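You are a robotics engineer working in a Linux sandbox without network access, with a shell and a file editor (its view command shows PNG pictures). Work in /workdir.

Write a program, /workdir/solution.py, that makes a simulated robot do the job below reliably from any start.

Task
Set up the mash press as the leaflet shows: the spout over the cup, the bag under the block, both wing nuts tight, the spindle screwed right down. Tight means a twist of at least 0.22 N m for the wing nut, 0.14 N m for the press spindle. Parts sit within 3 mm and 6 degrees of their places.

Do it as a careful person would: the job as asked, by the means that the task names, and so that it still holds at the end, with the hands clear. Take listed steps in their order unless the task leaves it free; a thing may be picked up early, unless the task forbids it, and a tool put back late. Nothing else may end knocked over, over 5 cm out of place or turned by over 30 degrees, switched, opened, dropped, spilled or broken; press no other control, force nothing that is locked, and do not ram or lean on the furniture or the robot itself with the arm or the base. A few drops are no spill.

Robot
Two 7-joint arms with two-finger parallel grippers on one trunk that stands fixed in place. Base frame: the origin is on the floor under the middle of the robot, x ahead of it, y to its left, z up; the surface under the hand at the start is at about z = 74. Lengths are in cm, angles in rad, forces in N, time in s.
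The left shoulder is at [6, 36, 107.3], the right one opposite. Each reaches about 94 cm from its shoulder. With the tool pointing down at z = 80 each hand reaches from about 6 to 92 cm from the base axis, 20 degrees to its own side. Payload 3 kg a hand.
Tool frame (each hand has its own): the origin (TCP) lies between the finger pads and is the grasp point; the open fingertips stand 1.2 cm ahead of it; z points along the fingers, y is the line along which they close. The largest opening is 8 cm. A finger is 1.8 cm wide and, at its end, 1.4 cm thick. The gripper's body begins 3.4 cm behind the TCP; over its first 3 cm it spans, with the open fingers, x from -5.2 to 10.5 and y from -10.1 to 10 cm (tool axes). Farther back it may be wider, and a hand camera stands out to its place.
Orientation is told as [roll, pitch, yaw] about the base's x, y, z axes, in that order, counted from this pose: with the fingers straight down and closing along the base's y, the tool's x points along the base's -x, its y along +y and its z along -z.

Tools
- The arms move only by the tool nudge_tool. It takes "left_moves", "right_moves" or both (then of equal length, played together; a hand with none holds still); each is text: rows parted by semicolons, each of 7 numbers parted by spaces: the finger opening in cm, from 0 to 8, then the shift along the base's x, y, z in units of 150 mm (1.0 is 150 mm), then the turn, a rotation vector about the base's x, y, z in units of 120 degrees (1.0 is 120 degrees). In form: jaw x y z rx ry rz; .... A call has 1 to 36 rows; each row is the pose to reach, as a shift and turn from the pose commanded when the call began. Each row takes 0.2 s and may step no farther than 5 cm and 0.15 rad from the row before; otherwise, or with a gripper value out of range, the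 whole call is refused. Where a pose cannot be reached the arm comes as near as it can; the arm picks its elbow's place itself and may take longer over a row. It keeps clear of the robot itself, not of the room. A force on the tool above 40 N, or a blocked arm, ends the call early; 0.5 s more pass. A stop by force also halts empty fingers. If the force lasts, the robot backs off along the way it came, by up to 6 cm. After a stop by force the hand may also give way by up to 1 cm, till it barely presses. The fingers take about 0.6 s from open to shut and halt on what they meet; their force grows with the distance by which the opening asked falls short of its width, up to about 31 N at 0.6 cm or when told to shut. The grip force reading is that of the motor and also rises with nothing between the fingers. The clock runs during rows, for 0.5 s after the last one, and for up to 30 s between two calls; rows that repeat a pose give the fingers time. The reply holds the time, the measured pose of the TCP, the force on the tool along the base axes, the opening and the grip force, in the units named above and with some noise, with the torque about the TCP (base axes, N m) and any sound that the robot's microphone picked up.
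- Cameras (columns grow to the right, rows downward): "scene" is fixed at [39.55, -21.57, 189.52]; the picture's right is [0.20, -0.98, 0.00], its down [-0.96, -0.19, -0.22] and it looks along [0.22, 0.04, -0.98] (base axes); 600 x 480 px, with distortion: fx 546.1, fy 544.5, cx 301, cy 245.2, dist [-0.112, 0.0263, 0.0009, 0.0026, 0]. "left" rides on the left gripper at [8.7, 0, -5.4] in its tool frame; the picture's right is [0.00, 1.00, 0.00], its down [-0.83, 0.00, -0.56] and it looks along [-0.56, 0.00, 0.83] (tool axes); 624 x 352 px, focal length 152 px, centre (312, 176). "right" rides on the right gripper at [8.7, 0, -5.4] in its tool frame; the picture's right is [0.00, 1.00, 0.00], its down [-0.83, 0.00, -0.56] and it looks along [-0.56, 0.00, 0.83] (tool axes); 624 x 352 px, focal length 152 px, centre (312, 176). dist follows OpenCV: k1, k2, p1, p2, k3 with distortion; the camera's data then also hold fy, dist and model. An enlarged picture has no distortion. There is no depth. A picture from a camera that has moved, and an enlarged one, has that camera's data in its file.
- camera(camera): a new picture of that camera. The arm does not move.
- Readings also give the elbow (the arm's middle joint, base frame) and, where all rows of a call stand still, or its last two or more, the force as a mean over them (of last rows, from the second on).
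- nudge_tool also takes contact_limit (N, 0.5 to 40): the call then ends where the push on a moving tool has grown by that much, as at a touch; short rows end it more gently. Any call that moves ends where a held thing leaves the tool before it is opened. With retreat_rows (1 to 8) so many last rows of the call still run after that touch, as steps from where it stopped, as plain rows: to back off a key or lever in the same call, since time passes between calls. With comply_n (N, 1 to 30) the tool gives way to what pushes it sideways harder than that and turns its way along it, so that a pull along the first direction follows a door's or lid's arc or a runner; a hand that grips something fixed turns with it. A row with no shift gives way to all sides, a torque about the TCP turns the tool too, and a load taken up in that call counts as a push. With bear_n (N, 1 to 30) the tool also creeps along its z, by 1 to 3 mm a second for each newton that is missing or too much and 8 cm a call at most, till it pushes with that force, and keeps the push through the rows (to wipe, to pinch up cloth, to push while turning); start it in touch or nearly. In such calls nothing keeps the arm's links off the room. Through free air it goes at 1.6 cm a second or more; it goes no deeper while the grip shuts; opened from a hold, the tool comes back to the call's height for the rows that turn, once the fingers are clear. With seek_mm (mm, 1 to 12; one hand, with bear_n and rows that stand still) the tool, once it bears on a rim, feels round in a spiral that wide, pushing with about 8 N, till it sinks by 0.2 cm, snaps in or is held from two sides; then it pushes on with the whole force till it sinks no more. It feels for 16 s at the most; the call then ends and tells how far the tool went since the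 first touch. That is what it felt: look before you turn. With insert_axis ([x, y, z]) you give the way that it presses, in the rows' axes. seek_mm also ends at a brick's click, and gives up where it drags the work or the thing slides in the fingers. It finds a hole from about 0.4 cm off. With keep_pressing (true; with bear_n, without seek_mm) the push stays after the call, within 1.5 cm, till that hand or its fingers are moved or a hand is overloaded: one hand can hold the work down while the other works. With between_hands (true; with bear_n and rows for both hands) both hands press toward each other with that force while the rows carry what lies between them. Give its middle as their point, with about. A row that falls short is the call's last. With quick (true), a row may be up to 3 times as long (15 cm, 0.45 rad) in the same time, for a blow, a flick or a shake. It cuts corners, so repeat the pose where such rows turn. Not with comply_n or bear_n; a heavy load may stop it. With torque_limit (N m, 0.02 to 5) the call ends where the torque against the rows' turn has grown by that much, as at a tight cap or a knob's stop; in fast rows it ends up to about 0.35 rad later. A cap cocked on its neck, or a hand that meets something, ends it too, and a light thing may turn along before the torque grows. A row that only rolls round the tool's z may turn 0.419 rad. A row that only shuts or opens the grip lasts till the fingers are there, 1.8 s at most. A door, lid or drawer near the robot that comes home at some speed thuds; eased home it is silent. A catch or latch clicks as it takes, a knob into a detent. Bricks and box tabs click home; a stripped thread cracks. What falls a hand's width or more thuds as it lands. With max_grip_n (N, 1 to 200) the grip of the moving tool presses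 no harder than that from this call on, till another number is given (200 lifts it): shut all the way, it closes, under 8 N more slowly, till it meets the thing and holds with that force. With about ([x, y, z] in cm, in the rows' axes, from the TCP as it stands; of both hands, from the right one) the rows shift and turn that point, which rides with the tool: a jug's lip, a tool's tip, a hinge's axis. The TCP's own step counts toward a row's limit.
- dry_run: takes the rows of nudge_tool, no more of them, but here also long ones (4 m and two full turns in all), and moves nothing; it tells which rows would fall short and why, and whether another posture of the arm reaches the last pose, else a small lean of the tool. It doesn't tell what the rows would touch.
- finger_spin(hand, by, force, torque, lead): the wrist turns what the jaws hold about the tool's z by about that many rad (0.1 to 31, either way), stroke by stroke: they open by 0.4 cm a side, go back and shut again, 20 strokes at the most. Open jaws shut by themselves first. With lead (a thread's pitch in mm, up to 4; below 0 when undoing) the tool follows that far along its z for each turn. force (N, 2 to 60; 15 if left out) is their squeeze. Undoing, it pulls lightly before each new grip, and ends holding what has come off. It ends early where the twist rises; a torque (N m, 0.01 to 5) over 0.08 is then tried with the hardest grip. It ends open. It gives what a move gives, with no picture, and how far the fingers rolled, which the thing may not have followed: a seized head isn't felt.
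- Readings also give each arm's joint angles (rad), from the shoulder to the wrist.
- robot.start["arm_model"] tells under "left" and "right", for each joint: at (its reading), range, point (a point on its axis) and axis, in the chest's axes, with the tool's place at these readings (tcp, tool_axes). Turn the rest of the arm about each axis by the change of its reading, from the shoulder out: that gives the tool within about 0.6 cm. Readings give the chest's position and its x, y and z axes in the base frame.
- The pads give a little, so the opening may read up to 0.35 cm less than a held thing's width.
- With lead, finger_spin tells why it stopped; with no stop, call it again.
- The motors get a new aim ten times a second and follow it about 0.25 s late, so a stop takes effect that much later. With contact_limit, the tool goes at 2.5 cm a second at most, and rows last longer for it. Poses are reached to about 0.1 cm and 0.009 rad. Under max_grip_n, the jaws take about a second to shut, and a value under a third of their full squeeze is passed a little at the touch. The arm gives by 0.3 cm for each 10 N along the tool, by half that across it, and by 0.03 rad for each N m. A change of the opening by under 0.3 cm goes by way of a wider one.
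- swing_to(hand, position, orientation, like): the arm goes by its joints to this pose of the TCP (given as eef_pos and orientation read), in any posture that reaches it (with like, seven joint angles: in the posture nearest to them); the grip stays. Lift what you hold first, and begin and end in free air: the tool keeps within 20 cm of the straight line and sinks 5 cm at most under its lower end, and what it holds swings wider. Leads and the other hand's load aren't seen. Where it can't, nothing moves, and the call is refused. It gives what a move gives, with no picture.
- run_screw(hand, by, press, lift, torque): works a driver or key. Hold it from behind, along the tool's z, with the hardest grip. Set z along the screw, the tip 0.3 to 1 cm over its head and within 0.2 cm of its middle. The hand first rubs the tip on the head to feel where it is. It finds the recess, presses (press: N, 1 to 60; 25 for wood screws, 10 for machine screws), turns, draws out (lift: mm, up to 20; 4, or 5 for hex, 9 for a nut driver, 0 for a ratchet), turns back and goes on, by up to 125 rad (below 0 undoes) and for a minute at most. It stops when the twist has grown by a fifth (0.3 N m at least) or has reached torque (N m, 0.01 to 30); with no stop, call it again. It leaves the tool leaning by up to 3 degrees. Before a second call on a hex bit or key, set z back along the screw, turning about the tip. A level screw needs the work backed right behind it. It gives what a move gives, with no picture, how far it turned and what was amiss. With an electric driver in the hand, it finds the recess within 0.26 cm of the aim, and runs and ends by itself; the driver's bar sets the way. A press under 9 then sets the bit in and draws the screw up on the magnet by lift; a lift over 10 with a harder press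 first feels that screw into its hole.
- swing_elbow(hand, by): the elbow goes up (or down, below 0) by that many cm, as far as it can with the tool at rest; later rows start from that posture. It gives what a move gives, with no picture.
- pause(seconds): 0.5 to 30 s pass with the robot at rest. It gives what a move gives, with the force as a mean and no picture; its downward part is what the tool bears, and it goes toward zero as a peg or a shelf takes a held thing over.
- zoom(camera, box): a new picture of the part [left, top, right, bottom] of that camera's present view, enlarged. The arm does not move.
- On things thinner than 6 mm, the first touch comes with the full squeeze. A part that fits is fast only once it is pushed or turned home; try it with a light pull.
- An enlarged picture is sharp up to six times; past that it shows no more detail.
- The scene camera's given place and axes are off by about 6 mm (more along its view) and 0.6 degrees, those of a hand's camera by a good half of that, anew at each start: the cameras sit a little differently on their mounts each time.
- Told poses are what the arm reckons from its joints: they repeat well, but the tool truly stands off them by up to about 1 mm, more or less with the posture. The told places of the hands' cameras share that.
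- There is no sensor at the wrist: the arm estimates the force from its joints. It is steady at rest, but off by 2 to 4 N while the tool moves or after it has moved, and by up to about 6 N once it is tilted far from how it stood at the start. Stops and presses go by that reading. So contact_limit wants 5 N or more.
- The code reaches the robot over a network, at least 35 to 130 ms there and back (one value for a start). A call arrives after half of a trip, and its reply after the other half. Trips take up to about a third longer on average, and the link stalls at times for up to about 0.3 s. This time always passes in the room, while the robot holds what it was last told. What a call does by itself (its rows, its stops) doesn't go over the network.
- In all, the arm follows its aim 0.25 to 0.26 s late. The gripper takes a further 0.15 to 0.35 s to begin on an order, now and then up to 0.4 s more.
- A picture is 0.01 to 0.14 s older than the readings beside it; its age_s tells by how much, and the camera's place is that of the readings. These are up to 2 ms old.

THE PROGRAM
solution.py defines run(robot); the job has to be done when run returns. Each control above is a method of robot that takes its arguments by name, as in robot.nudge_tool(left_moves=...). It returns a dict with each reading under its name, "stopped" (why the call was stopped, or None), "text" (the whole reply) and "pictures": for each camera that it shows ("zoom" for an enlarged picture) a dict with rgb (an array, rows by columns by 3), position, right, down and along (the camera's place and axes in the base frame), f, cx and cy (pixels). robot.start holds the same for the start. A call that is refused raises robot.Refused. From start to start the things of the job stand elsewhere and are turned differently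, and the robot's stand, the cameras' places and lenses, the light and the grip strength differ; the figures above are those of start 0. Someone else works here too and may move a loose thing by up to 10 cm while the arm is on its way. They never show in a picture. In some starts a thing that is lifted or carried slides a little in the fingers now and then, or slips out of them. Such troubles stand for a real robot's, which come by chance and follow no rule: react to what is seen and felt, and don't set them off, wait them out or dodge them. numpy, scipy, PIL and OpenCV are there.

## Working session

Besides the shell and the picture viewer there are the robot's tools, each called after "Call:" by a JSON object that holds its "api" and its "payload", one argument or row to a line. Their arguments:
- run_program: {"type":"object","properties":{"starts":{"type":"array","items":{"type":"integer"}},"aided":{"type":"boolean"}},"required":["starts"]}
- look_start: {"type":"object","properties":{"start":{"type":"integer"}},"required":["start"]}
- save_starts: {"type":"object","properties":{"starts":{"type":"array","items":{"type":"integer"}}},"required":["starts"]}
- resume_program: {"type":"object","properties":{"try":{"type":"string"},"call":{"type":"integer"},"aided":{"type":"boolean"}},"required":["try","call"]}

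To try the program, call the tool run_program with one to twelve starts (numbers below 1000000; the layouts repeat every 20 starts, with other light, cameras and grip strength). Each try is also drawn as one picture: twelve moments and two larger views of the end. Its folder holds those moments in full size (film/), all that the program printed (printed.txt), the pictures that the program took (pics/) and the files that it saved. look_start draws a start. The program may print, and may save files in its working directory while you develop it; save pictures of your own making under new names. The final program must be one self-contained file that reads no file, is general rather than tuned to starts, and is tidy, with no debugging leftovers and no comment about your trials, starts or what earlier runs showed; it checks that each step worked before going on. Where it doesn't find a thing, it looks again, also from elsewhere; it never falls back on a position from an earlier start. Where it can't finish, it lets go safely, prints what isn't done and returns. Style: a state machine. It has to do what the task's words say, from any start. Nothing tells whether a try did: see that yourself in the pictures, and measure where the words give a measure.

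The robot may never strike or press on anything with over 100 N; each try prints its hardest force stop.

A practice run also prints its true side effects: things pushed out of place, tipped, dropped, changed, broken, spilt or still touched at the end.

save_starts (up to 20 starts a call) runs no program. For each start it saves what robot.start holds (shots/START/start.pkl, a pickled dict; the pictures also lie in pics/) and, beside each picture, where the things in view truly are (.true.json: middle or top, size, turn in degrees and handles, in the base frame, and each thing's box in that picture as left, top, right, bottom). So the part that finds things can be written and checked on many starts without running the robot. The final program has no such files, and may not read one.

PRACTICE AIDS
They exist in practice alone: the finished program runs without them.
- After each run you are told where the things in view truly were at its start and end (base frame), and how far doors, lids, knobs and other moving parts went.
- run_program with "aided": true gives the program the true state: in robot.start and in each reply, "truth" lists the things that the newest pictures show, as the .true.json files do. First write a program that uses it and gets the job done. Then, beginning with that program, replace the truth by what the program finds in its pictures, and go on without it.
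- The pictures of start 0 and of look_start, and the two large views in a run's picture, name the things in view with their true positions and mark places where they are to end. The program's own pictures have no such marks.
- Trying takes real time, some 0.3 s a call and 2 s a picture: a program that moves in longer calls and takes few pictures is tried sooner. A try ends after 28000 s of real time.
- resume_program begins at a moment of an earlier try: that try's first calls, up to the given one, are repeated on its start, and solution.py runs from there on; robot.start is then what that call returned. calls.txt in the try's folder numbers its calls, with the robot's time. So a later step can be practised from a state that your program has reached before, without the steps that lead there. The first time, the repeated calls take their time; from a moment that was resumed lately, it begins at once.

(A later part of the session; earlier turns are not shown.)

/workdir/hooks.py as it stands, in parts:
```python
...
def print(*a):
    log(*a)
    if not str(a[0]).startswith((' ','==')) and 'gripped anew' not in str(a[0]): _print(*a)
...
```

View /workdir/tmp/ends.png

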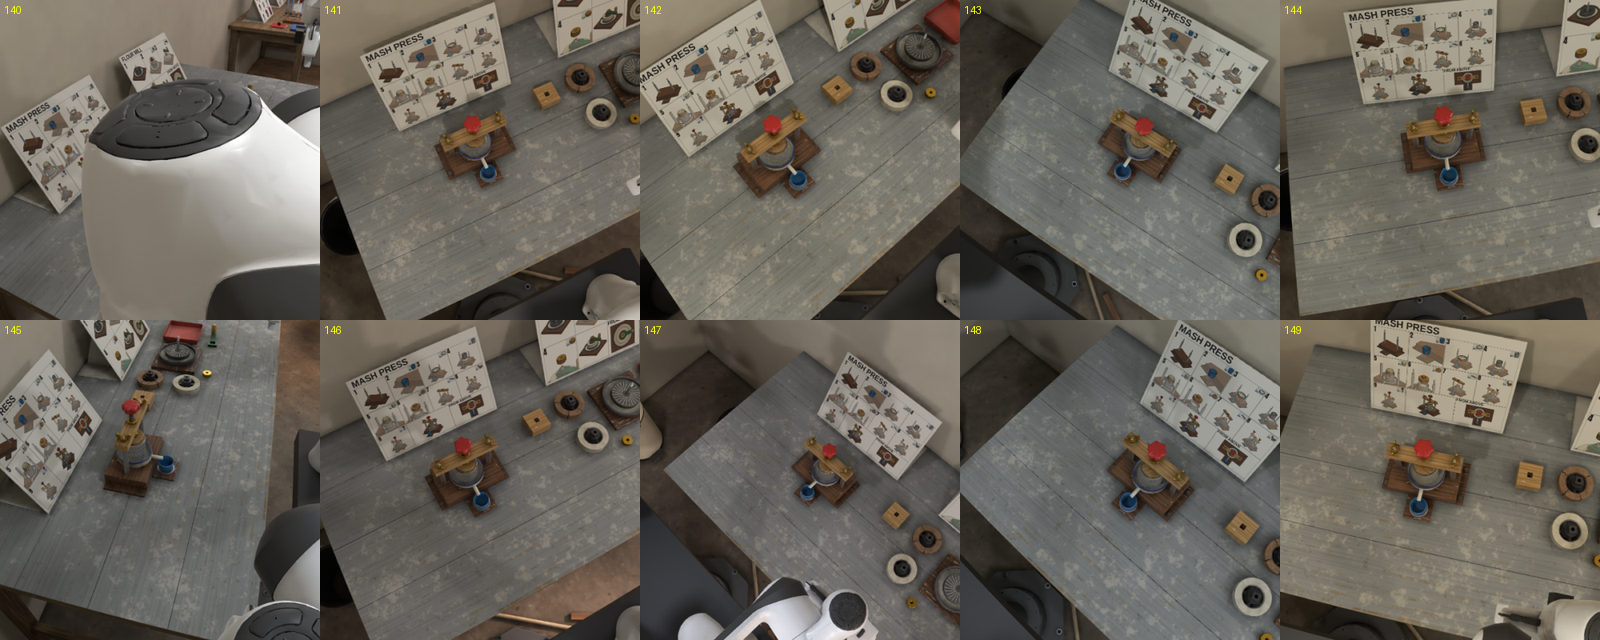

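View /workdir/runs/069_start140/film.png

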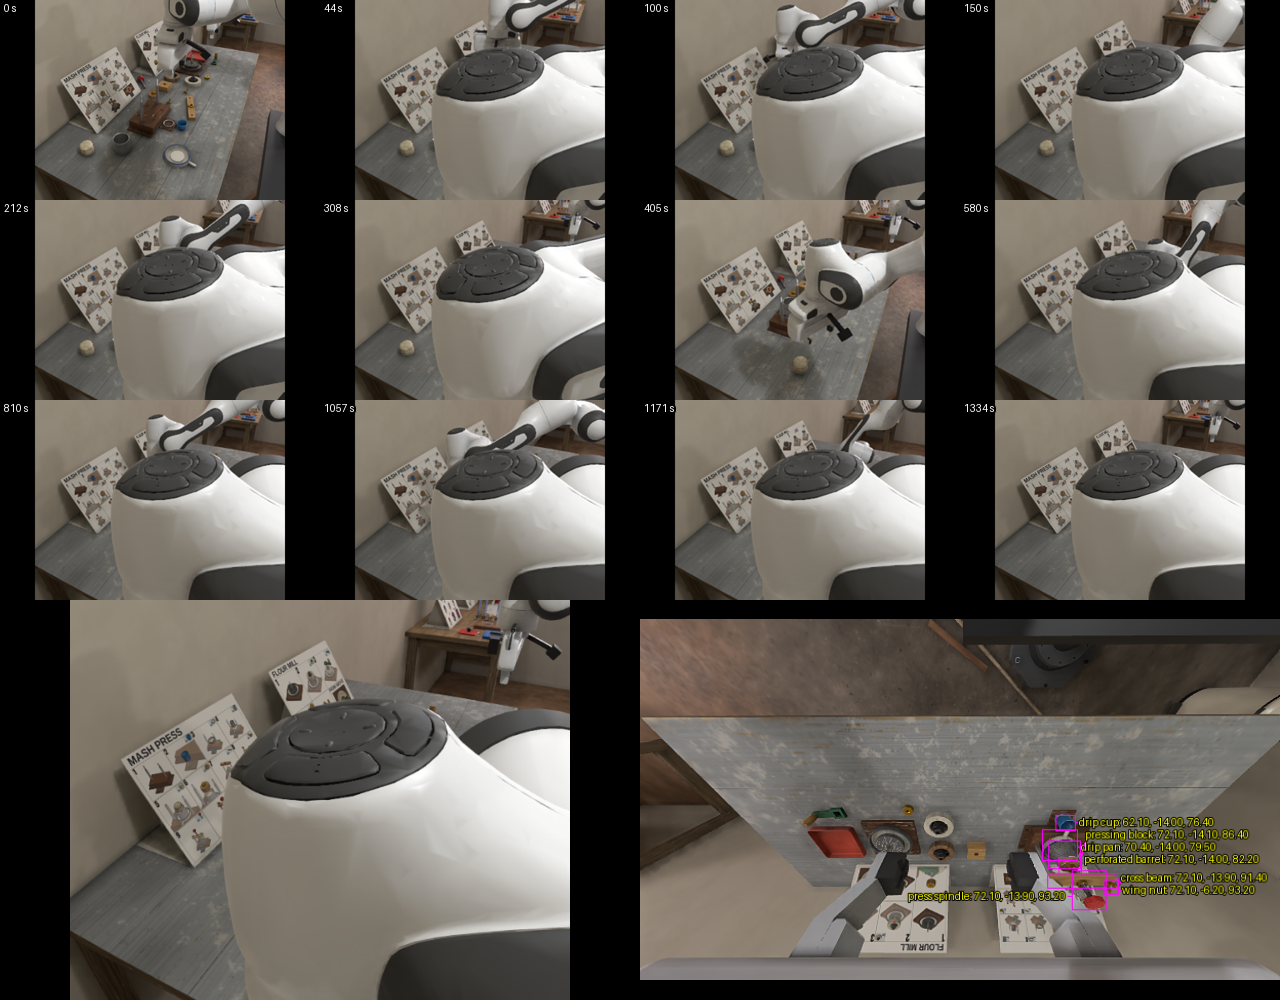

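```bash
cd /workdir && grep -c "slipped" runs/069_start14*/printed.txt; cmp solution.py solution_v9.py && python3 -c "import solution; print('ok')"
```

```text
runs/069_start140/printed.txt:6
runs/069_start141/printed.txt:1
runs/069_start142/printed.txt:2
runs/069_start143/printed.txt:0
runs/069_start144/printed.txt:0
runs/069_start145/printed.txt:0
runs/069_start146/printed.txt:0
runs/069_start147/printed.txt:0
runs/069_start148/printed.txt:1
runs/069_start149/printed.txt:0
ok
```

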